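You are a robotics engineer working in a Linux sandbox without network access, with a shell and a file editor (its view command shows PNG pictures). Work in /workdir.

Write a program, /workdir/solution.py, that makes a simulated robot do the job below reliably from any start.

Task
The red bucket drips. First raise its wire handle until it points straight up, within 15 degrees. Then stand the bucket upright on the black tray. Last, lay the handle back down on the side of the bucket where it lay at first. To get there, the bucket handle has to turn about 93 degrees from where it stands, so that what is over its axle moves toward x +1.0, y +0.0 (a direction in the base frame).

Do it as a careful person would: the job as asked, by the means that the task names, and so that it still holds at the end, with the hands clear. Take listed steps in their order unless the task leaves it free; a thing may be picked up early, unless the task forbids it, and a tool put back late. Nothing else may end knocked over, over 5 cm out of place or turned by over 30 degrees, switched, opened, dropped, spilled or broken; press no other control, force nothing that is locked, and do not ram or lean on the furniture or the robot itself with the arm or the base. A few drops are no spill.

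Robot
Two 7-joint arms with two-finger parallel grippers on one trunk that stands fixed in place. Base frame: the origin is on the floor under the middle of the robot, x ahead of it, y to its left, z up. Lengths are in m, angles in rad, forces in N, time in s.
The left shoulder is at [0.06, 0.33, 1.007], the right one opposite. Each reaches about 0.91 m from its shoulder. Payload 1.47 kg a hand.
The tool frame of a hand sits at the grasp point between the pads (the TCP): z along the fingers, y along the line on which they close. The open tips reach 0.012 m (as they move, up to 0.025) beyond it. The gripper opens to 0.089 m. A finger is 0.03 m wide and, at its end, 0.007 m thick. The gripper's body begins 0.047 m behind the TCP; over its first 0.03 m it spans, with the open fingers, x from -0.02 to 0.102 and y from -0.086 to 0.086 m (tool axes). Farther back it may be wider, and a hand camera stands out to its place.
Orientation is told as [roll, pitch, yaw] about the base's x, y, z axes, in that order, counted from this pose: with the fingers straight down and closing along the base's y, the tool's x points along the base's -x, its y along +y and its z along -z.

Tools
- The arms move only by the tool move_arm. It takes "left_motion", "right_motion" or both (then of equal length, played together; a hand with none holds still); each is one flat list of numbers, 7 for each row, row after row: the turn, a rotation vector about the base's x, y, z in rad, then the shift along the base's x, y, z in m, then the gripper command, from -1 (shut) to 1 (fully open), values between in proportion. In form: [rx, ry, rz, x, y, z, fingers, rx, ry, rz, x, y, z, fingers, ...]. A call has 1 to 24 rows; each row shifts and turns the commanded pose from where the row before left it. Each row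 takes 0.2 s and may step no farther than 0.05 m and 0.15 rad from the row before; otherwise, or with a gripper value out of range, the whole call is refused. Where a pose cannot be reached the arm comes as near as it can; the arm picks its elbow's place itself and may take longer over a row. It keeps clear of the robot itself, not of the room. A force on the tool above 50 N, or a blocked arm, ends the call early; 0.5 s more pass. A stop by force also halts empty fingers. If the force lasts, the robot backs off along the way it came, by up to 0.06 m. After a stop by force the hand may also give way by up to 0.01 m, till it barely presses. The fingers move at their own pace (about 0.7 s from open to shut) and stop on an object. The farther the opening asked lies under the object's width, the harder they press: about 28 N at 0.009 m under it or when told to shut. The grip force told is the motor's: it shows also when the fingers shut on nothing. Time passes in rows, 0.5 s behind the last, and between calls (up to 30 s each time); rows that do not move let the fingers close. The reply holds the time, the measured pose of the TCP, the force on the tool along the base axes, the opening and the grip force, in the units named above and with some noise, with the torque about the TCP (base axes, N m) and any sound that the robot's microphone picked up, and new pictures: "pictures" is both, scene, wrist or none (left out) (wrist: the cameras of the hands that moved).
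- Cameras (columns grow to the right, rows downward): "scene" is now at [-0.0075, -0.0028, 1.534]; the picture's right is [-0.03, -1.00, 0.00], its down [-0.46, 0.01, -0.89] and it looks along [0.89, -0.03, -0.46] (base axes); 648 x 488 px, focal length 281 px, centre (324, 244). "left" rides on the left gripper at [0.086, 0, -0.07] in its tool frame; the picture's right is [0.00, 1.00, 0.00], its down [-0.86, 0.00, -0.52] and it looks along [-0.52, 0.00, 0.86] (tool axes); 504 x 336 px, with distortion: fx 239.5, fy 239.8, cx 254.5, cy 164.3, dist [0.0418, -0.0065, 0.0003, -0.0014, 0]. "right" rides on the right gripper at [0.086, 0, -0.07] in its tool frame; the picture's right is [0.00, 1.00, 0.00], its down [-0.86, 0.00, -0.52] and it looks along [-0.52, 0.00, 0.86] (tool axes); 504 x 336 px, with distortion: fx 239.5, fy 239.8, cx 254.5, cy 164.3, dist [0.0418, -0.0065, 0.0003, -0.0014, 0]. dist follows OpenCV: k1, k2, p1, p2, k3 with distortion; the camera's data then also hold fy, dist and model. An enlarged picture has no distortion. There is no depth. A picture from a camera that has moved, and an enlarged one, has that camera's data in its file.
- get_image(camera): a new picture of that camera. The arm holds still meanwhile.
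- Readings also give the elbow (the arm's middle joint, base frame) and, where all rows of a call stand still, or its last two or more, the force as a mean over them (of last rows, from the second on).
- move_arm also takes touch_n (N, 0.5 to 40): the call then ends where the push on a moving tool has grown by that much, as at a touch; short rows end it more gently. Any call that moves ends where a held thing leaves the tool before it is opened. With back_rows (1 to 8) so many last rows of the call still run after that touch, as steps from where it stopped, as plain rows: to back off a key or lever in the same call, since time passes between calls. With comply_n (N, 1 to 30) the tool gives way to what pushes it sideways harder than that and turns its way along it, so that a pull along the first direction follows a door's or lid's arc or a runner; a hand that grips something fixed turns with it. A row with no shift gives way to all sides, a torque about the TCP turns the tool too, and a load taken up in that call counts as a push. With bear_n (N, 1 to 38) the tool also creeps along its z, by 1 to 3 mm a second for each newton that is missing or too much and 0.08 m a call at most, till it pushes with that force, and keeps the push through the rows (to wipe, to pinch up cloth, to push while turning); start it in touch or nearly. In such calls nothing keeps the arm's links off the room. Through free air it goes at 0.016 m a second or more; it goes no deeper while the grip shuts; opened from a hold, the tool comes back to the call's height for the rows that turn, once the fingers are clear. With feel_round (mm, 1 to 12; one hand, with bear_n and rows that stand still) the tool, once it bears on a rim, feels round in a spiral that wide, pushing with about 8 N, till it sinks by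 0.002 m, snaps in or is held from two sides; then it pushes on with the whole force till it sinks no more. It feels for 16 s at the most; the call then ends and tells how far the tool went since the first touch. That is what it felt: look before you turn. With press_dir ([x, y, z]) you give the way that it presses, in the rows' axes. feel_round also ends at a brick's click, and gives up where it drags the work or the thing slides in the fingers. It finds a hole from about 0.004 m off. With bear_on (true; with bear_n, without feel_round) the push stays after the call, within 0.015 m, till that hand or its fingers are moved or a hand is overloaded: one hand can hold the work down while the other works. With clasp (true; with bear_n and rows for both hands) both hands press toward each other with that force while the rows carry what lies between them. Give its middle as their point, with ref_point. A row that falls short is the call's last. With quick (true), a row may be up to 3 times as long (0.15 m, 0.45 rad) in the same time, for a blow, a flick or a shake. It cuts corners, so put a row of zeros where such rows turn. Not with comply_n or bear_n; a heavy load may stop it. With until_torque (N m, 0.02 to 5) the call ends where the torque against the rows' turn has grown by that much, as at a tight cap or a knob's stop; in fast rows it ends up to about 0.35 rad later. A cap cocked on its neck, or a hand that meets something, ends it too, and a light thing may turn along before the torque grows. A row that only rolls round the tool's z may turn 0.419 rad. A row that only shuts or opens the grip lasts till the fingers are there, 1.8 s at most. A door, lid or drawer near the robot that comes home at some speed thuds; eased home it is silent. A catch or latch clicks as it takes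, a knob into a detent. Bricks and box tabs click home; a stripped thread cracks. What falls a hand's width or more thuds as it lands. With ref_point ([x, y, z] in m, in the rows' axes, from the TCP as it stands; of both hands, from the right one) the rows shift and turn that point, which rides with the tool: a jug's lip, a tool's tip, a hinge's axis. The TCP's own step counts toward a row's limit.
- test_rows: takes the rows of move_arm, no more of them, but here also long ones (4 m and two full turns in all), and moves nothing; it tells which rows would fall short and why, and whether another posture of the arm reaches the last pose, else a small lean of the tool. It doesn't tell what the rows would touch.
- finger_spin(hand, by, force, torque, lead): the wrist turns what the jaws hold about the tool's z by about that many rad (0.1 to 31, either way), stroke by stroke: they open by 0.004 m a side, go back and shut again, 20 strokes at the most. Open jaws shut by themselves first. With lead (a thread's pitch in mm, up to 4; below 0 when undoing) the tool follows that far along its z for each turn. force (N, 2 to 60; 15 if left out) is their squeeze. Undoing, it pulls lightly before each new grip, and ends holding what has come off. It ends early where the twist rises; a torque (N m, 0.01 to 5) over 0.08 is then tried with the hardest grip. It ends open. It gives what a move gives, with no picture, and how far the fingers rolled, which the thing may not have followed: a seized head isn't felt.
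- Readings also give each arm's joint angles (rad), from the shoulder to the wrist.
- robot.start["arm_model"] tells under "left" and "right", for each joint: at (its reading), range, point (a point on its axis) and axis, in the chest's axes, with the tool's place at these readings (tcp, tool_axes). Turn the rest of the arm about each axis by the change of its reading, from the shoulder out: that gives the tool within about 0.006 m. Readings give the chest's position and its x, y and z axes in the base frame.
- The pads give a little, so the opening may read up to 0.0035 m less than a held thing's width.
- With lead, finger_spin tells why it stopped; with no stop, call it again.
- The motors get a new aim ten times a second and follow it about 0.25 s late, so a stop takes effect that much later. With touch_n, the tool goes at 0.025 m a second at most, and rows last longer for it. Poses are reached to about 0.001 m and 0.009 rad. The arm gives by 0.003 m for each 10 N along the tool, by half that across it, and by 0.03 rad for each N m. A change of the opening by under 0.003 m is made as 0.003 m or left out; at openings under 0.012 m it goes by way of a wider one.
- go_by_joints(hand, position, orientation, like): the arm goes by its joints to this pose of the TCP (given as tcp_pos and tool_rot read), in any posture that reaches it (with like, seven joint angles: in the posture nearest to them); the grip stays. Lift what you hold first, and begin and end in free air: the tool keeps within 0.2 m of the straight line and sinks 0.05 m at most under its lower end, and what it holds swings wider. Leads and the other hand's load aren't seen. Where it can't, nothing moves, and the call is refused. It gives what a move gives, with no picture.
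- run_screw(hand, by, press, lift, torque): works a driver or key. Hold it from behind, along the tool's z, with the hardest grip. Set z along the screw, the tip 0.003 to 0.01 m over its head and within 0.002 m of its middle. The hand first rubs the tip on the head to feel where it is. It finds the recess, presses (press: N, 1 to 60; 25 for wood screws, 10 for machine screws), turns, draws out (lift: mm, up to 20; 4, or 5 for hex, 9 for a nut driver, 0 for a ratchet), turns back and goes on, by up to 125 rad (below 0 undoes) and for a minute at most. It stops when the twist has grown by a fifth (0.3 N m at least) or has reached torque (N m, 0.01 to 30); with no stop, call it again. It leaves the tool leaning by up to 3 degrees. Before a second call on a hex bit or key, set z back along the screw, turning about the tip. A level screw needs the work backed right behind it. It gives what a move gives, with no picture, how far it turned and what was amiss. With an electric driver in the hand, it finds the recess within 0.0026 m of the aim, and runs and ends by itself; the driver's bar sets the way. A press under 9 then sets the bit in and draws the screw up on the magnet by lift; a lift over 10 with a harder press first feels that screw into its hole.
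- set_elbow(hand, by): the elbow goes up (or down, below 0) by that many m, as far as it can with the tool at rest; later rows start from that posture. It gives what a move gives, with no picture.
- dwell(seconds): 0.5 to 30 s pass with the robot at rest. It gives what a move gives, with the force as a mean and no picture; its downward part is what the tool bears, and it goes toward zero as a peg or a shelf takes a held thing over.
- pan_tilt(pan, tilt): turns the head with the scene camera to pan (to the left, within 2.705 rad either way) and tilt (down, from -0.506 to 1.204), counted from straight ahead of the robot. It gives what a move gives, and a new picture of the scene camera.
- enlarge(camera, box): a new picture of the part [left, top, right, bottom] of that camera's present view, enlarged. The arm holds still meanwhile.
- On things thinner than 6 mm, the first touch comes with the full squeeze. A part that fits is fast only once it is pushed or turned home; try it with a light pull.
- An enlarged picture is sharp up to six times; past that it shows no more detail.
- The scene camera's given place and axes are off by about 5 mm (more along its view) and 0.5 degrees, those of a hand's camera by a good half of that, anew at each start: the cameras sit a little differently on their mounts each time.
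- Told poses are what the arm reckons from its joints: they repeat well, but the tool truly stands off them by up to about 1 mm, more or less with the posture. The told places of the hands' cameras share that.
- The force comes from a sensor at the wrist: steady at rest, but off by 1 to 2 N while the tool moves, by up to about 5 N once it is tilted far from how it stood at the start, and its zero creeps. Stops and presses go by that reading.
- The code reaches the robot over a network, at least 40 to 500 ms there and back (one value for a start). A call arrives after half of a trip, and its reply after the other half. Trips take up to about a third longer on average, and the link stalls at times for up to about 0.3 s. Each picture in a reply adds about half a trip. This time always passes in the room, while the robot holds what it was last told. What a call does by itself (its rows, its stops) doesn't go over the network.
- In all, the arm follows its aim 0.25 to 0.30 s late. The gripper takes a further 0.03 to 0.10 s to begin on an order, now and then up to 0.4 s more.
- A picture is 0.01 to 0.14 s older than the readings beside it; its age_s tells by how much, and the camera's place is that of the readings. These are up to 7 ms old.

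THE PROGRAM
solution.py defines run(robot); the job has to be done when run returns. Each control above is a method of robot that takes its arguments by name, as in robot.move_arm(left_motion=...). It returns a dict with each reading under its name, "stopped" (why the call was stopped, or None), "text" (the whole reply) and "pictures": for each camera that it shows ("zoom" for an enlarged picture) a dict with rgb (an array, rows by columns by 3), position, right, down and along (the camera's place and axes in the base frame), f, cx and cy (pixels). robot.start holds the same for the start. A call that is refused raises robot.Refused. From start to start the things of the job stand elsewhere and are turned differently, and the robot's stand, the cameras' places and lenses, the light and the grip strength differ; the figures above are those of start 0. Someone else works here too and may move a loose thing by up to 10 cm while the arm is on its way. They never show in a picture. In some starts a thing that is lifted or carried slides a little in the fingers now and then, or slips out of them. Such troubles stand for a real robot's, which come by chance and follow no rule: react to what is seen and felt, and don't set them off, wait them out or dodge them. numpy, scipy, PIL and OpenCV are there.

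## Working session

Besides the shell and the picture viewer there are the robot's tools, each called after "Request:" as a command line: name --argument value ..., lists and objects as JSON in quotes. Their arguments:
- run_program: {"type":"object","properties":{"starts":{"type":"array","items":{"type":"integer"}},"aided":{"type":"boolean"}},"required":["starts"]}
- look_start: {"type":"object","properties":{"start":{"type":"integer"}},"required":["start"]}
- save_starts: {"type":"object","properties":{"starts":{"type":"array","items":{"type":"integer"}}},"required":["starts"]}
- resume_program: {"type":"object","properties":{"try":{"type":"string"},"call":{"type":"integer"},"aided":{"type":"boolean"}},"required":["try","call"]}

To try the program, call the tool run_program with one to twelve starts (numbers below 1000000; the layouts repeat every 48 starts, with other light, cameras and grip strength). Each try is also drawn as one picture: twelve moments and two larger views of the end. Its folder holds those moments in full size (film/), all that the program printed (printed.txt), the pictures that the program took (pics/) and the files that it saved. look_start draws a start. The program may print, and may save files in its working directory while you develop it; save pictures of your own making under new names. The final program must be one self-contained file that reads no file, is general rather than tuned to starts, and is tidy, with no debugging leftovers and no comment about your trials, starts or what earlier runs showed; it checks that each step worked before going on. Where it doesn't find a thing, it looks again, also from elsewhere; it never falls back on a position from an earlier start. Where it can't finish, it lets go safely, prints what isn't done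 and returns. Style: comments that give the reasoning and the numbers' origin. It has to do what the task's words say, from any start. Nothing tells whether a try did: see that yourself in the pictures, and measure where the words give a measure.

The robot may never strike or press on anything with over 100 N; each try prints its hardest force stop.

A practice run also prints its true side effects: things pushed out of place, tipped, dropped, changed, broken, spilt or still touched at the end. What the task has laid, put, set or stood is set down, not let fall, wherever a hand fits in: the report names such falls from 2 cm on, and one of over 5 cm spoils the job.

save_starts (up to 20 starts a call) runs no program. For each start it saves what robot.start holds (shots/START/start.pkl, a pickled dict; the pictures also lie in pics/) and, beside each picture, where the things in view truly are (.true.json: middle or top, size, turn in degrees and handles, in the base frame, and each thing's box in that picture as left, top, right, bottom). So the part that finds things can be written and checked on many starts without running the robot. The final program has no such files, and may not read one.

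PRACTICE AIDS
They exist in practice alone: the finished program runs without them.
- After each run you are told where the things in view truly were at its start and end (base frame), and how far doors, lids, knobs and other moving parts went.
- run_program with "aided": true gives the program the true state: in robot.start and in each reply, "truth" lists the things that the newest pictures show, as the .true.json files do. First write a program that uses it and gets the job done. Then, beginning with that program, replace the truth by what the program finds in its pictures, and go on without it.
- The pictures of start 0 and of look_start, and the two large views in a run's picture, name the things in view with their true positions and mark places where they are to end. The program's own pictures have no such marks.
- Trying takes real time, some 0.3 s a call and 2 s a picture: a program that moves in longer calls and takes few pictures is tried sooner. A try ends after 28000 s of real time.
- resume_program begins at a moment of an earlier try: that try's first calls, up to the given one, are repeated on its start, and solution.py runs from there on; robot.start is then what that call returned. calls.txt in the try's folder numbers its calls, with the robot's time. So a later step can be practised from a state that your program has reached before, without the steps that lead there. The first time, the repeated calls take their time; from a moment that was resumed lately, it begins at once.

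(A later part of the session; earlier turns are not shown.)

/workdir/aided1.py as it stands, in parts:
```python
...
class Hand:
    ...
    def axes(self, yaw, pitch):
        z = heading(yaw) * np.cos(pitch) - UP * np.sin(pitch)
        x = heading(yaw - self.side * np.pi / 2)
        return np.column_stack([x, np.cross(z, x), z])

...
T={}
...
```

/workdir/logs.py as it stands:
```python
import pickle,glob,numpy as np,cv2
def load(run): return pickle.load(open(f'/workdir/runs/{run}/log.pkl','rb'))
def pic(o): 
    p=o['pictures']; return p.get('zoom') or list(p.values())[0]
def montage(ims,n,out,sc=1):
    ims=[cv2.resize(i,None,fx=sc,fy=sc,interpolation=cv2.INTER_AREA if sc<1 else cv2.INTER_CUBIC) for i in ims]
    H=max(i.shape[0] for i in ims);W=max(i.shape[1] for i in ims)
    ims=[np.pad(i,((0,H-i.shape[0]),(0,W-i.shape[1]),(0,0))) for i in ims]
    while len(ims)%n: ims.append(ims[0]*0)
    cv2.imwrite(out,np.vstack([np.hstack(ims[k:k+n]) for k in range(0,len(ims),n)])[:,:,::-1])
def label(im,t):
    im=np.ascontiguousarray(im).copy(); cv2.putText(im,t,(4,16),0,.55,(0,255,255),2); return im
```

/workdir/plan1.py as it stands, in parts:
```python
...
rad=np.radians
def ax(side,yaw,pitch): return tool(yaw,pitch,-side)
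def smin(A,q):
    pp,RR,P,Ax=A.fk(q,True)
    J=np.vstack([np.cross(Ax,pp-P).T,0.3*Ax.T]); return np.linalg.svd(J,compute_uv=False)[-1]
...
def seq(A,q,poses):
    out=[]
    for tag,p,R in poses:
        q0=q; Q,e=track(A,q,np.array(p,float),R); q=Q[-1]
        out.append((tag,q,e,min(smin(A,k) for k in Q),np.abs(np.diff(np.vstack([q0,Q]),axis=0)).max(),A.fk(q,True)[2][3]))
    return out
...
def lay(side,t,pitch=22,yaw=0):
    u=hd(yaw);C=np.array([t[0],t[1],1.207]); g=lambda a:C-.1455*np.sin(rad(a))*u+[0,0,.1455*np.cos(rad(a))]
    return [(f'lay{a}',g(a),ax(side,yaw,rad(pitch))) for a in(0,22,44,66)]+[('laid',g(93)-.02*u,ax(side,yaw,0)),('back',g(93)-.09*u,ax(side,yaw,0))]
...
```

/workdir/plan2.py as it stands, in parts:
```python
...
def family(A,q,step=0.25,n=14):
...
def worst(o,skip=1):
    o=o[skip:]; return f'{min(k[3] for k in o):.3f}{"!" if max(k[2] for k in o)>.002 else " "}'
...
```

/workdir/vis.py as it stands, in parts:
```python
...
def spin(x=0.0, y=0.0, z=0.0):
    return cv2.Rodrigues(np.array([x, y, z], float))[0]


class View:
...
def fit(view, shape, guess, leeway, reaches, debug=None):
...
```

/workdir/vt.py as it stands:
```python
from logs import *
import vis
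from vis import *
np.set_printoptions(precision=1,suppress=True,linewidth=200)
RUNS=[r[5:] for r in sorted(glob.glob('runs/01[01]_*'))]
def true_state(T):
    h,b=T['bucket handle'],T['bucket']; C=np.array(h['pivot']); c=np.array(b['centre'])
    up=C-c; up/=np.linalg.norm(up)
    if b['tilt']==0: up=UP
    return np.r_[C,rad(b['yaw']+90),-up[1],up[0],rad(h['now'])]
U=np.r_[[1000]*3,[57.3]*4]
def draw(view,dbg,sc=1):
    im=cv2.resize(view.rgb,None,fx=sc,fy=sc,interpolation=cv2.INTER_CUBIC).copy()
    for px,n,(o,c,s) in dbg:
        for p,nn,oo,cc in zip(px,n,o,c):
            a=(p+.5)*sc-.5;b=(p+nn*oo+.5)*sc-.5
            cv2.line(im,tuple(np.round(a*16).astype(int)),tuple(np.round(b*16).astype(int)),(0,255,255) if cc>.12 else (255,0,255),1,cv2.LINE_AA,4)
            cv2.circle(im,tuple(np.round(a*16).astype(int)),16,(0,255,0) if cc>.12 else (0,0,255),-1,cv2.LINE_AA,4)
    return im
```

View /workdir/v/a.png

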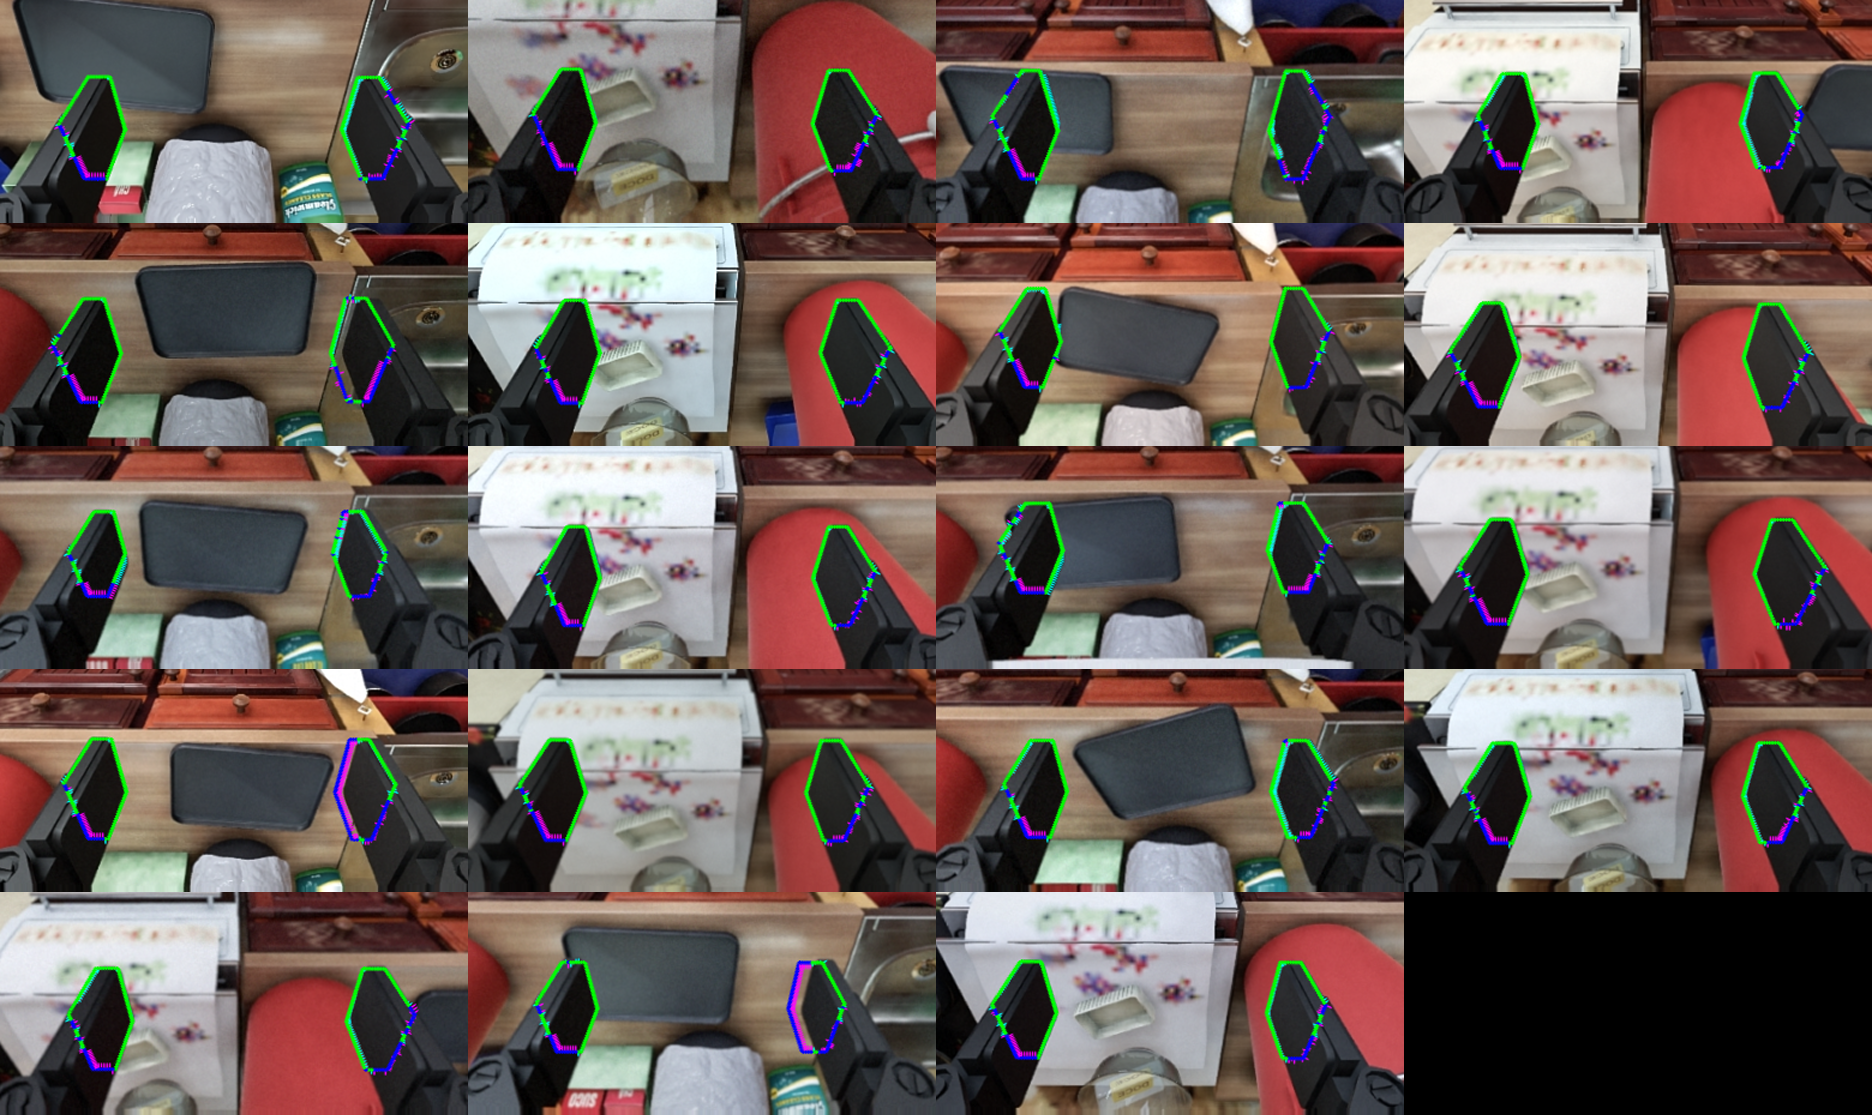

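```bash
cd /workdir && cat > fing2.py <<'E'
from vt import *
cal=pickle.load(open('calib.pkl','rb'))[1]
A=np.array([[0,1,0],[-.856,0,-.517],[-.517,0,.856]])
def toolpose(v):
    R=v.axes.T@A; return v.position-R@[.0863,0,-.0702],R
def boxes(L=.045):
    return [np.array([[x,s*y,z] for x in(-.0145,.0145) for y in(.0444,.0444+.0075) for z in(.011,.011-L)]) for s in(1,-1)]
def calibrate(picture,L=.045,d=None):
    v=View(picture); p,R=toolpose(v)
    st,m=fit(v,lambda s:[(p+b@R.T-s@v.axes,'finger',.001) for b in boxes(L)],np.zeros(3),np.array([.003,.003,.004]),[.012,.008,.005,.003,.002,.002],d)
    return st,m,v
if __name__=='__main__':
  for L in(.02,.045):
    out=[];ims=[]
    for r in RUNS:
        o=load(r)[0][1]
        for name in('left','right'):
            if (r,name) not in cal: continue
            d=[]; st,m,v=calibrate(o['pictures'][name],L,d); e=cal[r,name]
            # equivalent offset of the bundle calibration at the fingertips
            P=np.array([0,.03,.12]); eq=e[:3]+P-spin(*e[3:]).T@P
            out.append(np.r_[(st-eq)*1000,np.array(m)*100,name=='left']); ims.append(draw(v,d)[150:,60:450])
    out=np.array(out)
    for k in(0,1): print(L,k,out[out[:,-1]==k].mean(0),out[out[:,-1]==k].std(0))
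  print(out)
  res=[]
  for n in range(60):
    S=pickle.load(open(f'shots/{n}/start.pkl','rb'))
    for name in('left','right'):
        d=[];a,m,v=calibrate(S['pictures'][name],.045,d); b,m2,_=calibrate(S['pictures'][name],.02)
        res.append((min(m),n,name,a*1000,(a-b)*1000,draw(v,d)[150:,60:450]))
  res.sort(key=lambda k:k[0]); print(np.std([k[3] for k in res],0),np.mean([k[3] for k in res],0),np.abs([k[4] for k in res]).max(0))
  for k in res[:12]: print(k[:5])
  montage([k[5] for k in res[:12]],4,'v/a.png',1.2)
E
python3 fing2.py
```

```text
0.02 0 [ 0.   0.2  1.6 69.7 68.5  0. ] [0.5 0.5 0.7 1.6 1.3 0. ]
0.02 1 [-0.9 -0.3  0.  64.1 66.4  1. ] [0.8 0.7 0.9 4.  3.6 0. ]
0.045 0 [ 0.   0.5  1.9 89.6 84.3  0. ] [0.5 0.5 0.7 5.9 4.3 0. ]
0.045 1 [-0.9 -0.1  0.1 71.8 78.7  1. ] [0.8 0.7 0.8 4.5 6.4 0. ]
[[ 1.  -0.6  0.9 74.1 92.   1. ]
 [-0.8  0.8  1.4 91.8 82.8  0. ]
 [-0.5  0.2 -1.  63.2 80.8  1. ]
 [-0.   0.9  2.4 84.3 88.1  0. ]
 [-1.3  1.3  0.6 73.2 76.1  1. ]
 [-0.1 -0.9  0.5 94.6 76.8  0. ]
 [-0.5 -0.9  0.3 73.3 68.2  1. ]
 [ 0.3  0.9  2.8 95.4 87.2  0. ]
 [-1.2 -0.2 -0.7 70.9 84.2  1. ]
 [ 0.3  0.7  1.7 82.3 91.2  0. ]
 [-1.4 -0.9 -0.2 65.7 78.3  1. ]
 [ 0.1  0.5  2.  95.5 88.4  0. ]
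 [-1.6 -0.2  1.7 79.3 79.3  1. ]
 [ 1.3  0.6  2.2 92.4 84.   0. ]
 [-1.1 -0.1 -0.4 73.6 77.   1. ]
 [-0.3  0.4  3.1 93.2 84.7  0. ]
 [-0.4  0.3  1.8 77.6 79.3  0. ]
 [-1.5  0.4 -0.4 72.4 72.4  1. ]
 [-0.2  1.   1.5 88.8 81.   0. ]]
[1.7 1.6 3.3] [-0.   0.3  1.4] [0.2 0.7 0.7]
(np.float64(0.5333333333333333), 56, 'left', array([-3.1,  0.2, -4.4]), array([0.1, 0.1, 0.2]))
(np.float64(0.5460992907801419), 50, 'left', array([-2. ,  1.5, -5.2]), array([0.1, 0. , 0.1]))
(np.float64(0.5725190839694656), 53, 'left', array([-1.8,  1.8, -0.1]), array([0.1, 0. , 0. ]))
(np.float64(0.5804195804195804), 55, 'left', array([ 2.1,  4.8, -2.1]), array([0. , 0.2, 0.1]))
(np.float64(0.5813953488372093), 44, 'left', array([ 1.2, -3.3, -6.5]), array([ 0.1,  0. , -0. ]))
(np.float64(0.5833333333333334), 0, 'left', array([-0. , -1.3,  1.3]), array([0. , 0.1, 0. ]))
(np.float64(0.5867768595041323), 46, 'left', array([ 4. , -0.4,  1.7]), array([ 0.1,  0.2, -0. ]))
(np.float64(0.6015037593984962), 42, 'left', array([-1. ,  2.8,  0.4]), array([-0.1,  0.4,  0.2]))
(np.float64(0.6164383561643836), 49, 'left', array([-0.6,  2.9, -5.4]), array([0.1, 0.2, 0.2]))
(np.float64(0.625), 43, 'left', array([ 3.4, -2.4,  3.8]), array([-0.1,  0.2,  0.2]))
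(np.float64(0.632), 27, 'left', array([1.5, 0.2, 1. ]), array([0. , 0.2, 0.2]))
(np.float64(0.6333333333333333), 39, 'left', array([-4.5, -2.2,  0.1]), array([0. , 0.2, 0.1]))
```

View /workdir/v/a.png

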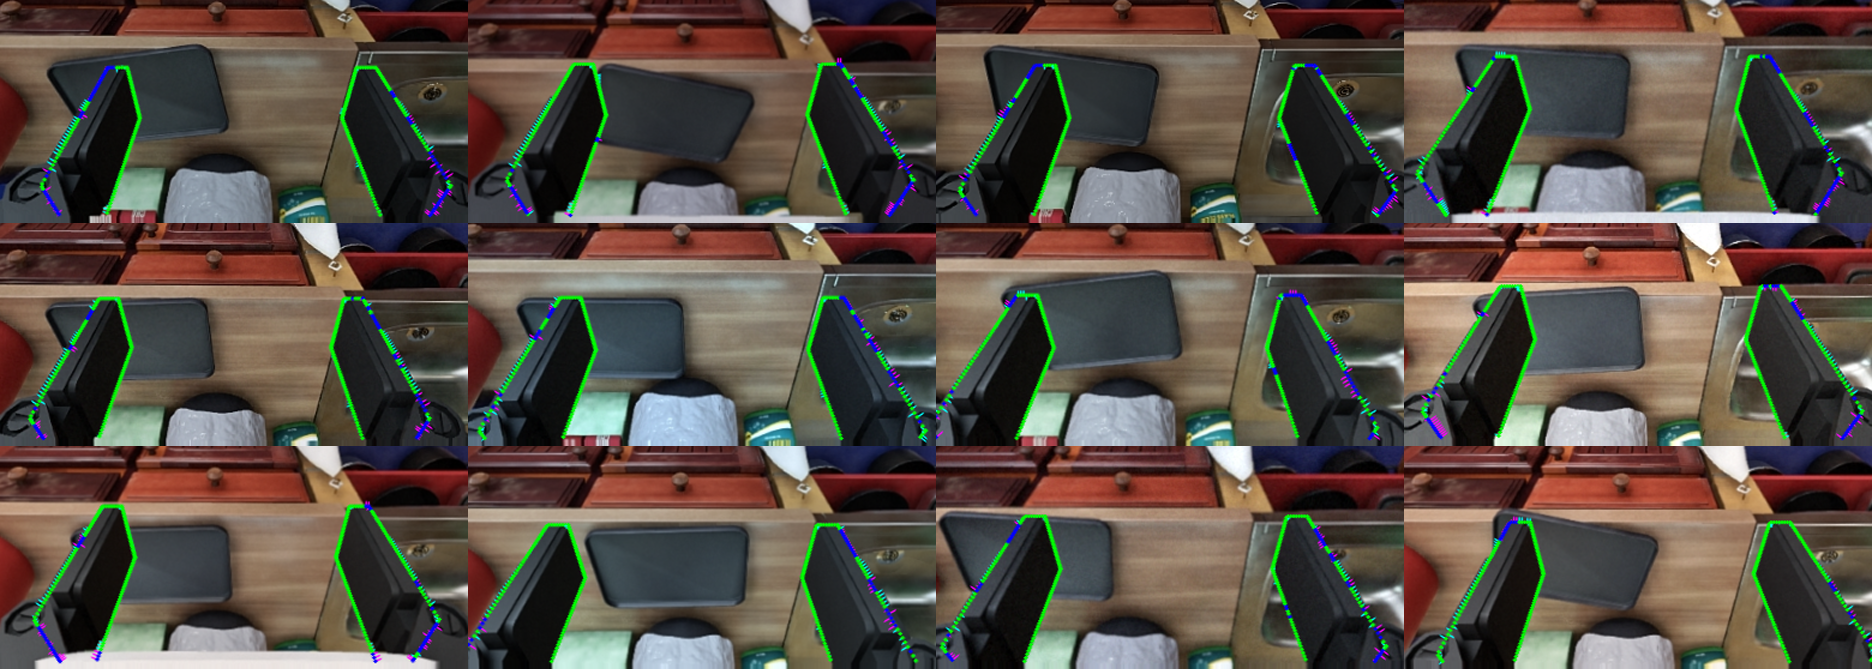

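```bash
cd /workdir && cat > plan4.py <<'E'
from plan2 import *
qL,_=L.ik(np.array([.32,.43,1.33]),ax(1,0,rad(10)),np.array([0.86,-1.68,-0.3,2.49,-1.11,1.06,-1.05]))
def W(o):
    q=np.array([k[1] for k in o]); lim=np.min(np.minimum(q-L.rng[:,0],L.rng[:,1]-q))
    return worst(o)+f'({lim:.2f}) '
for q in family(L,qL,.35,10)[5:17]:
    s='raise '
    for b in((.53,.15),(.58,.1),(.68,.1),(.68,.2),(.72,.03)):
        l=[(t,p-[0,0,.014],R) for t,p,R in lay(1,b)[::-1]]; s+=W(seq(L,q,l))
    s+='lay '
    for t in((.52,.16),(.59,.32),(.67,.35),(.70,.09),(.64,.09)):
        l=lay(1,t); s+=W(seq(L,q,[('pre',l[0][1]-.08*l[0][2][:,2],l[0][2])]+l))
    s+='carry '
    for b,t in[((.68,-.15),(.66,.16)),((.63,-.2),(.6,.23)),((.68,-.1),(.668,.354)),((.53,-.15),(.522,.161))]:
        R=ax(1,rad(-35),0); g=np.array([*b,1.338]); T=np.array([*t,1.361])
        s+=W(seq(L,q,[('pre',g-.08*R[:,2],R),('around',g-.005*R[:,2],R),('lift',g+[0,0,.023],R),('over',T,R)]))
    print(q,'\n   ',s,flush=True)
E
time python3 plan4.py
```

```text
[ 0.   -1.4  -0.27  2.58 -0.01  0.57 -1.83] 
    raise 0.100 (0.16) 0.093 (0.29) 0.056 (0.42) 0.051 (0.23) 0.063 (0.67) lay 0.108 (0.16) 0.046 (0.05) 0.064 (0.13) 0.011 (0.50) 0.042 (0.40) carry 0.020!(0.05) 0.008 (0.08) 0.020 (0.88) 0.028 (0.88) 
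[ 0.14 -1.44 -0.32  2.57 -0.26  0.59 -1.64] 
    raise 0.108 (0.15) 0.087 (0.28) 0.030 (0.41) 0.064 (0.22) 0.061 (0.66) lay 0.108 (0.16) 0.046 (0.05) 0.062 (0.15) 0.063 (0.55) 0.059 (0.41) carry 0.020!(0.05) 0.008 (0.08) 0.020 (0.54) 0.027 (0.93) 
[ 0.29 -1.49 -0.35  2.55 -0.51  0.65 -1.46] 
    raise 0.101 (0.15) 0.086 (0.29) 0.048 (0.42) 0.068 (0.23) 0.054 (0.66) lay 0.094 (0.18) 0.046 (0.05) 0.051 (0.18) 0.048 (0.71) 0.055 (0.49) carry 0.020!(0.05) 0.008 (0.08) 0.021 (0.15) 0.006 (1.09) 
[ 0.45 -1.54 -0.36  2.53 -0.74  0.74 -1.3 ] 
    raise 0.085 (0.17) 0.083 (0.32) 0.069 (0.46) 0.048 (0.27) 0.024 (0.70) lay 0.069 (0.21) 0.019 (0.10) 0.027 (0.23) 0.075 (0.68) 0.066 (0.55) carry 0.020!(0.05) 0.008 (0.17) 0.015 (0.08) 0.022 (0.94) 
[ 0.65 -1.61 -0.34  2.5  -0.94  0.89 -1.16] 
    raise 0.059 (0.20) 0.034 (0.38) 0.069 (0.60) 0.062 (0.43) 0.071 (0.82) lay 0.070 (0.24) 0.019 (0.10) 0.038 (0.42) 0.076 (0.66) 0.088 (0.55) carry 0.009 (1.01) 0.008 (0.31) 0.000!(0.05) 0.013 (0.25) 
[ 0.86 -1.67 -0.3   2.48 -1.11  1.06 -1.05] 
    raise 0.071 (0.24) 0.091 (0.42) 0.073 (0.57) 0.049 (0.39) 0.070 (0.81) lay 0.099 (0.27) 0.059 (0.12) 0.074 (0.36) 0.064 (0.65) 0.079 (0.55) carry 0.000!(0.61) 0.006 (0.81) 0.024 (0.09) 0.021 (0.85) 
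[ 1.08 -1.73 -0.22  2.47 -1.25  1.26 -0.98] 
    raise 0.103 (0.26) 0.098 (0.42) 0.052 (0.55) 0.091 (0.36) 0.063 (0.80) lay 0.108 (0.28) 0.079 (0.12) 0.091 (0.32) 0.027 (0.63) 0.061 (0.54) carry 0.051!(0.05) 0.000!(0.05) 0.053 (0.16) 0.024 (1.03) 
[ 1.32 -1.76 -0.13  2.45 -1.36  1.47 -0.93] 
    raise 0.105 (0.28) 0.097 (0.42) 0.068 (0.53) 0.106 (0.33) 0.029 (0.78) lay 0.105 (0.29) 0.078 (0.05) 0.098 (0.20) 0.064 (0.46) 0.054 (0.53) carry 0.051!(0.05) 0.071!(0.05) 0.079 (0.14) 0.064 (0.42) 
[ 1.55 -1.78 -0.03  2.45 -1.47  1.68 -0.9 ] 
    raise 0.102 (0.28) 0.102 (0.42) 0.097 (0.51) 0.098 (0.30) 0.068 (0.11) lay 0.102 (0.30) 0.078 (0.05) 0.089 (0.05) 0.084 (0.41) 0.092 (0.51) carry 0.063!(0.05) 0.048!(0.05) 0.093 (0.09) 0.099 (0.30) 
[ 1.79 -1.78  0.08  2.44 -1.57  1.89 -0.89] 
    raise 0.098 (0.28) 0.110 (0.41) 0.108 (0.42) 0.092 (0.28) 0.074 (0.08) lay 0.096 (0.30) 0.078 (0.05) 0.089 (0.05) 0.094 (0.33) 0.107 (0.49) carry 0.063!(0.05) 0.048!(0.05) 0.097 (0.05) 0.123 (0.18) 
[ 2.02 -1.75  0.18  2.45 -1.68  2.1  -0.9 ] 
    raise 0.091 (0.28) 0.102 (0.39) 0.112 (0.31) 0.087 (0.21) 0.076 (0.05) lay 0.090 (0.28) 0.078 (0.05) 0.089 (0.05) 0.099 (0.23) 0.110 (0.37) carry 0.063!(0.05) 0.048!(0.05) 0.097 (0.05) 0.138 (0.07) 
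[ 2.25 -1.7   0.26  2.46 -1.81  2.31 -0.94] 
    raise 0.084 (0.26) 0.098 (0.36) 0.111 (0.21) 0.085 (0.13) 0.076 (0.05) lay 0.082 (0.26) 0.078 (0.05) 0.089 (0.05) 0.101 (0.14) 0.109 (0.25) carry 0.063!(0.05) 0.048!(0.05) 0.097 (0.05) 0.140 (0.05) 
real	0m9.124s
user	0m9.268s
sys	0m0.028s
```

```bash
cd /workdir && cat > plan5.py <<'E'
from plan2 import *
qL=np.array([1.55,-1.78,-0.03,2.45,-1.47,1.68,-0.9])
for b in((.68,-.15),(.63,-.2),(.68,-.2)):
  for yaw in(-35,-45):
    R=ax(1,rad(yaw),0); g=np.array([*b,1.361])-[.005,0,0]-.005*R[:,2]
    q,e=L.ik(g,R,np.array([2.6,-.6,-1.6,1.1,-1.9,.3,-.4]),n=300)
    if e>1e-3: q,e=L.ik(g,R,np.array([.5,.5,.1,1.1,-1,0,-.6]),n=300)
    print(b,yaw,e, 'D',np.linalg.norm(g-.2465*R[:,2]-[.06,.33,1.007]).round(3))
    if e<1e-3:
      for k in family(L,q,.4,16): print('    ',k,round(smin(L,k),3),L.fk(k,True)[2][3])
E
time python3 plan5.py | cut -c1-100 | awk 'NR<110'
```

```text
(0.68, -0.15) -35 2.288559985014133e-05 D 0.637
     [ 0.38  1.64  2.73  1.2  -2.93  1.06 -1.26] 0.102 [0.33 0.2  1.04]
     [ 0.22  1.54  2.49  1.18 -2.75  1.   -1.1 ] 0.099 [0.34 0.24 1.06]
     [ 0.09  1.4   2.25  1.16 -2.57  0.91 -0.94] 0.095 [0.34 0.27 1.09]
     [-0.01  1.24  2.02  1.13 -2.38  0.79 -0.79] 0.088 [0.33 0.29 1.12]
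     [-0.06  1.07  1.77  1.09 -2.2   0.66 -0.67] 0.078 [0.31 0.29 1.16]
     [-0.07  0.9   1.52  1.06 -2.02  0.52 -0.56] 0.068 [0.29 0.29 1.19]
     [-0.02  0.76  1.24  1.04 -1.83  0.38 -0.49] 0.059 [0.28 0.29 1.21]
     [ 0.07  0.65  0.94  1.02 -1.64  0.26 -0.46] 0.05 [0.26 0.27 1.22]
     [ 0.2   0.57  0.65  1.03 -1.45  0.15 -0.46] 0.042 [0.24 0.26 1.23]
     [ 0.35  0.52  0.37  1.05 -1.24  0.06 -0.52] 0.036 [0.23 0.25 1.24]
     [ 0.5   0.49  0.12  1.08 -1.   -0.01 -0.63] 0.033 [0.22 0.24 1.24]
     [ 0.63  0.48 -0.06  1.13 -0.73 -0.06 -0.81] 0.034 [0.21 0.23 1.24]
     [ 0.72  0.48 -0.17  1.18 -0.45 -0.09 -1.05] 0.039 [0.2  0.22 1.24]
     [ 0.8   0.48 -0.23  1.2  -0.16 -0.1  -1.31] 0.044 [0.19 0.21 1.24]
     [ 0.86  0.48 -0.26  1.2   0.13 -0.1  -1.58] 0.046 [0.19 0.2  1.24]
     [ 0.92  0.5  -0.31  1.18  0.42 -0.09 -1.84] 0.043 [0.18 0.19 1.24]
     [ 1.    0.52 -0.4   1.14  0.71 -0.06 -2.08] 0.039 [0.18 0.18 1.24]
     [ 1.1   0.56 -0.55  1.08  0.99 -0.01 -2.28] 0.037 [0.17 0.17 1.23]
     [ 1.21  0.62 -0.77  1.04  1.25  0.07 -2.4 ] 0.039 [0.17 0.15 1.22]
     [ 1.31  0.71 -1.04  1.02  1.49  0.17 -2.46] 0.045 [0.16 0.14 1.21]
     [ 1.38  0.83 -1.31  1.03  1.71  0.3  -2.45] 0.053 [0.15 0.12 1.2 ]
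     [ 1.41  0.97 -1.58  1.05  1.91  0.44 -2.39] 0.063 [0.15 0.1  1.17]
     [ 1.39  1.13 -1.84  1.08  2.11  0.59 -2.3 ] 0.073 [0.16 0.08 1.14]
     [ 1.33  1.3  -2.08  1.11  2.29  0.73 -2.19] 0.083 [0.17 0.07 1.11]
     [ 1.23  1.45 -2.32  1.14  2.47  0.85 -2.05] 0.092 [0.19 0.07 1.08]
     [ 1.09  1.57 -2.57  1.17  2.65  0.96 -1.9 ] 0.097 [0.22 0.08 1.05]
     [ 0.92  1.66 -2.82  1.19  2.83  1.03 -1.74] 0.101 [0.25 0.1  1.03]
(0.68, -0.15) -45 6.22105381875466e-06 D 0.639
     [ 0.44  1.67  2.9   1.18 -2.78  1.03 -1.51] 0.099 [0.32 0.19 1.03]
     [ 0.27  1.6   2.64  1.16 -2.6   0.95 -1.36] 0.095 [0.34 0.23 1.04]
     [ 0.13  1.49  2.4   1.13 -2.42  0.84 -1.22] 0.09 [0.34 0.26 1.07]
     [ 0.02  1.35  2.15  1.1  -2.23  0.71 -1.09] 0.082 [0.34 0.28 1.1 ]
     [-0.05  1.19  1.9   1.07 -2.04  0.56 -0.98] 0.072 [0.33 0.29 1.13]
     [-0.08  1.03  1.65  1.04 -1.83  0.42 -0.91] 0.061 [0.31 0.3  1.16]
     [-0.07  0.89  1.39  1.03 -1.61  0.27 -0.87] 0.052 [0.3  0.3  1.18]
     [-0.02  0.77  1.13  1.03 -1.37  0.15 -0.89] 0.046 [0.28 0.29 1.2 ]
     [ 0.05  0.67  0.91  1.07 -1.1   0.05 -0.99] 0.043 [0.27 0.28 1.22]
     [ 0.13  0.61  0.74  1.12 -0.81 -0.02 -1.16] 0.045 [0.25 0.27 1.23]
     [ 0.19  0.56  0.64  1.16 -0.51 -0.06 -1.38] 0.05 [0.24 0.26 1.23]
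     [ 0.25  0.53  0.59  1.19 -0.22 -0.08 -1.64] 0.053 [0.23 0.26 1.24]
     [ 0.31  0.51  0.54  1.2   0.07 -0.08 -1.9 ] 0.05 [0.23 0.25 1.24]
     [ 0.38  0.5   0.49  1.18  0.36 -0.07 -2.16] 0.043 [0.22 0.24 1.24]
     [ 0.47  0.49  0.38  1.14  0.65 -0.04 -2.39] 0.037 [0.21 0.23 1.24]
     [ 0.6   0.48  0.2   1.1   0.92  0.   -2.58] 0.034 [0.2  0.22 1.24]
     [ 0.76  0.48 -0.04  1.06  1.15  0.07 -2.71] 0.036 [0.19 0.21 1.24]
     [ 0.92  0.5  -0.32  1.03  1.36  0.14 -2.77] 0.041 [0.18 0.19 1.24]
     [ 1.08  0.55 -0.62  1.03  1.54  0.23 -2.8 ] 0.048 [0.18 0.18 1.23]
     [ 1.22  0.62 -0.92  1.03  1.72  0.34 -2.79] 0.056 [0.17 0.16 1.23]
     [ 1.33  0.73 -1.22  1.05  1.9   0.46 -2.74] 0.064 [0.16 0.14 1.21]
     [ 1.38  0.87 -1.5   1.07  2.08  0.59 -2.66] 0.073 [0.15 0.12 1.19]
     [ 1.38  1.04 -1.75  1.1   2.26  0.73 -2.56] 0.082 [0.16 0.1  1.16]
     [ 1.33  1.21 -1.99  1.14  2.45  0.86 -2.43] 0.09 [0.17 0.08 1.13]
     [ 1.23  1.38 -2.23  1.16  2.64  0.97 -2.28] 0.096 [0.19 0.08 1.09]
     [ 1.1   1.52 -2.46  1.19  2.82  1.04 -2.12] 0.1 [0.22 0.09 1.06]
(0.63, -0.2) -35 1.1900755112886425e-05 D 0.635
     [ 0.39  1.59  2.58  1.23 -2.95  1.1  -1.09] 0.105 [0.32 0.19 1.05]
     [ 0.24  1.47  2.35  1.21 -2.76  1.05 -0.93] 0.103 [0.33 0.23 1.07]
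     [ 0.12  1.31  2.12  1.19 -2.57  0.96 -0.77] 0.098 [0.33 0.25 1.11]
     [ 0.04  1.13  1.9   1.16 -2.39  0.84 -0.62] 0.091 [0.32 0.27 1.15]
     [ 0.01  0.95  1.65  1.13 -2.2   0.7  -0.5 ] 0.082 [0.3  0.28 1.18]
     [ 0.03  0.79  1.39  1.1  -2.02  0.56 -0.4 ] 0.072 [0.27 0.27 1.21]
     [ 0.1   0.65  1.11  1.08 -1.85  0.43 -0.33] 0.064 [0.25 0.26 1.23]
     [ 0.23  0.56  0.8   1.06 -1.68  0.32 -0.3 ] 0.055 [0.23 0.25 1.24]
     [ 0.39  0.5   0.5   1.06 -1.51  0.22 -0.29] 0.047 [0.22 0.24 1.24]
     [ 0.56  0.47  0.2   1.07 -1.34  0.13 -0.32] 0.04 [0.2  0.23 1.25]
     [ 0.74  0.46 -0.08  1.09 -1.14  0.06 -0.39] 0.035 [0.19 0.21 1.25]
     [ 0.9   0.46 -0.32  1.13 -0.91 -0.   -0.52] 0.034 [0.18 0.2  1.25]
     [ 1.03  0.47 -0.49  1.18 -0.64 -0.05 -0.71] 0.037 [0.17 0.19 1.25]
     [ 1.12  0.49 -0.59  1.22 -0.36 -0.07 -0.95] 0.043 [0.16 0.18 1.25]
     [ 1.19  0.51 -0.64  1.24 -0.07 -0.08 -1.21] 0.051 [0.16 0.18 1.24]
     [ 1.24  0.53 -0.68  1.23  0.22 -0.08 -1.47] 0.054 [0.15 0.17 1.24]
     [ 1.29  0.56 -0.73  1.2   0.52 -0.06 -1.73] 0.051 [0.15 0.16 1.23]
     [ 1.35  0.61 -0.82  1.15  0.82 -0.02 -1.96] 0.046 [0.14 0.15 1.23]
     [ 1.42  0.68 -0.98  1.1   1.11  0.05 -2.13] 0.043 [0.13 0.13 1.22]
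     [ 1.48  0.78 -1.2   1.07  1.38  0.15 -2.23] 0.046 [0.13 0.12 1.2 ]
     [ 1.52  0.91 -1.45  1.06  1.63  0.28 -2.25] 0.054 [0.12 0.1  1.18]
     [ 1.53  1.06 -1.7   1.08  1.84  0.43 -2.21] 0.063 [0.12 0.08 1.16]
     [ 1.49  1.22 -1.95  1.1   2.04  0.58 -2.13] 0.074 [0.13 0.07 1.13]
     [ 1.41  1.38 -2.19  1.13  2.23  0.73 -2.02] 0.085 [0.15 0.06 1.09]
     [ 1.29  1.52 -2.44  1.17  2.42  0.86 -1.89] 0.093 [0.17 0.06 1.06]
     [ 1.14  1.63 -2.68  1.19  2.59  0.97 -1.75] 0.099 [0.21 0.07 1.04]
     [ 0.96  1.69 -2.93  1.22  2.77  1.05 -1.6 ] 0.103 [0.24 0.09 1.02]
(0.63, -0.2) -45 1.1058593686820044e-05 D 0.632
     [ 0.54  1.69  2.88  1.24 -2.91  1.07 -1.42] 0.106 [0.31 0.17 1.02]
     [ 0.36  1.61  2.63  1.22 -2.73  1.01 -1.26] 0.103 [0.33 0.2  1.04]
     [ 0.21  1.5   2.39  1.19 -2.55  0.92 -1.1 ] 0.098 [0.34 0.23 1.07]
     [ 0.09  1.35  2.16  1.16 -2.38  0.8  -0.95] 0.091 [0.33 0.26 1.1 ]
     [ 0.01  1.18  1.92  1.13 -2.2   0.66 -0.82] 0.081 [0.32 0.28 1.14]
     [-0.02  1.01  1.67  1.1  -2.02  0.51 -0.71] 0.069 [0.31 0.28 1.17]
     [-0.01  0.85  1.41  1.07 -1.83  0.36 -0.64] 0.058 [0.29 0.28 1.19]
     [ 0.06  0.72  1.13  1.06 -1.63  0.23 -0.6 ] 0.048 [0.27 0.27 1.21]
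     [ 0.16  0.62  0.85  1.06 -1.41  0.11 -0.61] 0.04 [0.25 0.26 1.23]
     [ 0.28  0.55  0.59  1.09 -1.17  0.02 -0.69] 0.035 [0.23 0.25 1.23]
     [ 0.4   0.5   0.39  1.14 -0.91 -0.05 -0.85] 0.033 [0.22 0.24 1.24]
     [ 0.5   0.47  0.26  1.19 -0.63 -0.09 -1.07] 0.036 [0.21 0.23 1.24]
     [ 0.57  0.46  0.2   1.23 -0.34 -0.11 -1.32] 0.041 [0.2  0.23 1.25]
     [ 0.63  0.45  0.17  1.24 -0.05 -0.12 -1.59] 0.043 [0.2  0.22 1.25]
     [ 0.69  0.45  0.14  1.24  0.23 -0.11 -1.86] 0.041 [0.19 0.21 1.25]
     [ 0.76  0.45  0.08  1.2   0.52 -0.1  -2.12] 0.036 [0.18 0.21 1.25]
     [ 0.86  0.46 -0.03  1.16  0.8  -0.07 -2.36] 0.032 [0.18 0.2  1.25]
     [ 0.99  0.48 -0.22  1.11  1.06 -0.01 -2.53] 0.031 [0.17 0.18 1.24]
     [ 1.14  0.52 -0.47  1.07  1.29  0.06 -2.64] 0.035 [0.16 0.17 1.24]
     [ 1.29  0.57 -0.76  1.06  1.5   0.15 -2.68] 0.042 [0.15 0.16 1.23]
     [ 1.41  0.66 -1.05  1.06  1.69  0.27 -2.68] 0.051 [0.14 0.14 1.22]
     [ 1.49  0.79 -1.34  1.08  1.87  0.4  -2.63] 0.061 [0.13 0.12 1.2 ]
     [ 1.52  0.95 -1.61  1.1   2.06  0.54 -2.55] 0.071 [0.12 0.1  1.18]
     [ 1.5   1.12 -1.86  1.14  2.24  0.69 -2.43] 0.083 [0.13 0.08 1.15]
     [ 1.43  1.3  -2.09  1.17  2.42  0.82 -2.3 ] 0.092 [0.14 0.06 1.11]
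real	0m1.053s
user	0m1.186s
sys	0m0.050s
```

```bash
cd /workdir && cat > plan6.py <<'E'
from plan2 import *
import sys
def W(o):
    q=np.array([k[1] for k in o]); lim=np.min(np.minimum(q-L.rng[:,0],L.rng[:,1]-q),0)
    return worst(o)+f'({lim.min():.2f}q{lim.argmin()+1}) '
def allseq(q):
    s='raise '
    for b in((.53,.15),(.58,.1),(.68,.1),(.68,.2),(.72,.03)):
        l=[(t,p-[0,0,.014],R) for t,p,R in lay(1,b)[::-1]]; s+=W(seq(L,q,l))
    s+='\n    lay '
    for t in((.52,.16),(.59,.32),(.67,.35),(.70,.09),(.64,.09)):
        l=lay(1,t); s+=W(seq(L,q,[('pre',l[0][1]-.08*l[0][2][:,2],l[0][2])]+l))
    s+='\n    carry '
    for b,t in[((.68,-.15),(.66,.16)),((.63,-.2),(.6,.23)),((.68,-.1),(.668,.354)),((.53,-.15),(.522,.161)),((.68,-.2),(.65,.25)),((.688,-.204),(.709,.115))]:
        R=ax(1,rad(-35),0); g=np.array([b[0]-.005,b[1],1.338]); T=np.array([*t,1.361])
        s+=W(seq(L,q,[('pre',g-.08*R[:,2],R),('around',g-.005*R[:,2],R),('lift',g-.005*R[:,2]+[0,0,.023],R),('over',T,R)]))
    return s
if __name__=='__main__':
  for pos,yaw in(((.36,.33,1.33),-25),):
    q,e=L.ik(np.array(pos),ax(1,rad(yaw),0),np.array([-1.2,1.5,2.5,2.4,-1.7,1.3,-.8]),n=200)
    print(pos,yaw,q,e)
    for k in family(L,q,.35,8): print(k,L.fk(k,True)[2][3],'\n   ',allseq(k),flush=True)
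E
time python3 plan6.py
```

```text
(0.36, 0.33, 1.33) -25 [-1.47  1.93  2.88  2.56 -1.51  1.24 -0.99] 7.156846777689326e-07
[-2.68  1.41  2.79  2.69  0.13  0.29 -2.04] [-0.18  0.47  1.1 ] 
    raise 0.088 (0.18q3) 0.098 (0.05q3) 0.066 (0.05q3) 0.063 (0.05q3) 0.066 (0.05q3) 
    lay 0.096 (0.05q3) 0.020 (0.05q3) 0.019 (0.05q1) 0.079 (0.05q3) 0.087 (0.05q3) 
    carry 0.019!(0.05q7) 0.001!(0.07q3) 0.005!(0.05q1) 0.018 (0.05q3) 0.018!(0.07q7) 0.025!(0.05q3) 
[-2.6   1.44  2.73  2.69 -0.14  0.29 -1.84] [-0.17  0.49  1.09] 
    raise 0.088 (0.18q3) 0.098 (0.05q3) 0.066 (0.05q3) 0.063 (0.05q3) 0.066 (0.05q3) 
    lay 0.096 (0.05q3) 0.020 (0.05q3) 0.019 (0.09q1) 0.079 (0.05q3) 0.087 (0.05q3) 
    carry 0.019!(0.05q7) 0.001!(0.07q3) 0.005!(0.05q1) 0.018 (0.05q3) 0.018!(0.07q7) 0.025!(0.05q3) 
[-2.52  1.47  2.68  2.68 -0.41  0.32 -1.65] [-0.16  0.52  1.08] 
    raise 0.088 (0.18q3) 0.098 (0.05q3) 0.066 (0.05q3) 0.063 (0.05q3) 0.066 (0.05q3) 
    lay 0.096 (0.05q3) 0.020 (0.07q3) 0.019 (0.23q1) 0.079 (0.05q3) 0.087 (0.05q3) 
    carry 0.019!(0.05q7) 0.001!(0.07q3) 0.005!(0.05q1) 0.018 (0.05q3) 0.018!(0.07q7) 0.025!(0.05q3) 
[-2.41  1.52  2.63  2.65 -0.67  0.38 -1.46] [-0.14  0.54  1.07] 
    raise 0.088 (0.18q3) 0.098 (0.05q3) 0.066 (0.05q3) 0.063 (0.05q3) 0.066 (0.05q3) 
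    lay 0.096 (0.05q3) 0.020 (0.10q1) 0.019 (0.31q1) 0.079 (0.05q3) 0.087 (0.05q3) 
    carry 0.019!(0.05q7) 0.001!(0.07q3) 0.005!(0.05q1) 0.018 (0.05q3) 0.018!(0.07q7) 0.025!(0.05q3) 
[-2.28  1.59  2.62  2.62 -0.91  0.48 -1.29] [-0.11  0.57  1.05] 
    raise 0.088 (0.18q3) 0.098 (0.05q3) 0.066 (0.05q3) 0.063 (0.05q3) 0.066 (0.05q3) 
    lay 0.096 (0.05q3) 0.021 (0.10q1) 0.025 (0.32q1) 0.077 (0.05q3) 0.087 (0.05q3) 
    carry 0.019!(0.05q7) 0.001!(0.07q3) 0.005!(0.05q1) 0.018 (0.05q3) 0.018!(0.07q7) 0.025!(0.05q3) 
[-2.11  1.68  2.63  2.59 -1.12  0.63 -1.15] [-0.07  0.6   1.02] 
    raise 0.088 (0.18q3) 0.098 (0.05q3) 0.066 (0.05q3) 0.050 (0.23q3) 0.066 (0.05q3) 
    lay 0.096 (0.05q3) 0.050 (0.12q4) 0.069 (0.38q4) 0.063 (0.14q3) 0.079 (0.05q3) 
    carry 0.022 (1.06q5) 0.008 (0.21q3) 0.029 (0.75q2) 0.024 (0.35q3) 0.000!(0.05q1) 0.038 (0.74q4) 
[-1.91  1.77  2.69  2.57 -1.28  0.82 -1.06] [-0.02  0.62  0.99] 
    raise 0.088 (0.18q3) 0.098 (0.05q3) 0.040 (0.27q3) 0.089 (0.36q4) 0.060 (0.42q3) 
    lay 0.096 (0.05q3) 0.074 (0.12q4) 0.086 (0.33q4) 0.012 (0.50q4) 0.058 (0.11q3) 
    carry 0.055 (0.92q5) 0.034 (0.97q5) 0.060 (0.67q2) 0.016 (0.05q5) 0.050 (0.86q4) 0.044 (0.76q4) 
[-1.69  1.86  2.77  2.56 -1.4   1.03 -1.02] [0.04 0.62 0.97] 
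    raise 0.088 (0.18q3) 0.098 (0.05q3) 0.079 (0.49q3) 0.107 (0.33q4) 0.064 (0.72q3) 
    lay 0.096 (0.05q3) 0.078 (0.09q2) 0.101 (0.29q4) 0.068 (0.51q3) 0.059 (0.28q3) 
    carry 0.078 (0.80q5) 0.075 (0.78q2) 0.084 (0.54q2) 0.079 (0.75q3) 0.057 (0.72q2) 0.046 (0.78q5) 
[-1.47  1.93  2.88  2.56 -1.51  1.24 -0.99] [0.1  0.62 0.95] 
    raise 0.088 (0.18q3) 0.104 (0.15q3) 0.101 (0.50q4) 0.099 (0.31q4) 0.071 (0.72q5) 
    lay 0.096 (0.05q3) 0.076 (0.05q2) 0.090 (0.10q2) 0.085 (0.60q4) 0.093 (0.44q3) 
    carry 0.086 (0.62q2) 0.090 (0.57q2) 0.098 (0.42q2) 0.108 (0.64q2) 0.060 (0.54q2) 0.049 (0.65q5) 
real	0m8.887s
user	0m9.013s
sys	0m0.048s
```

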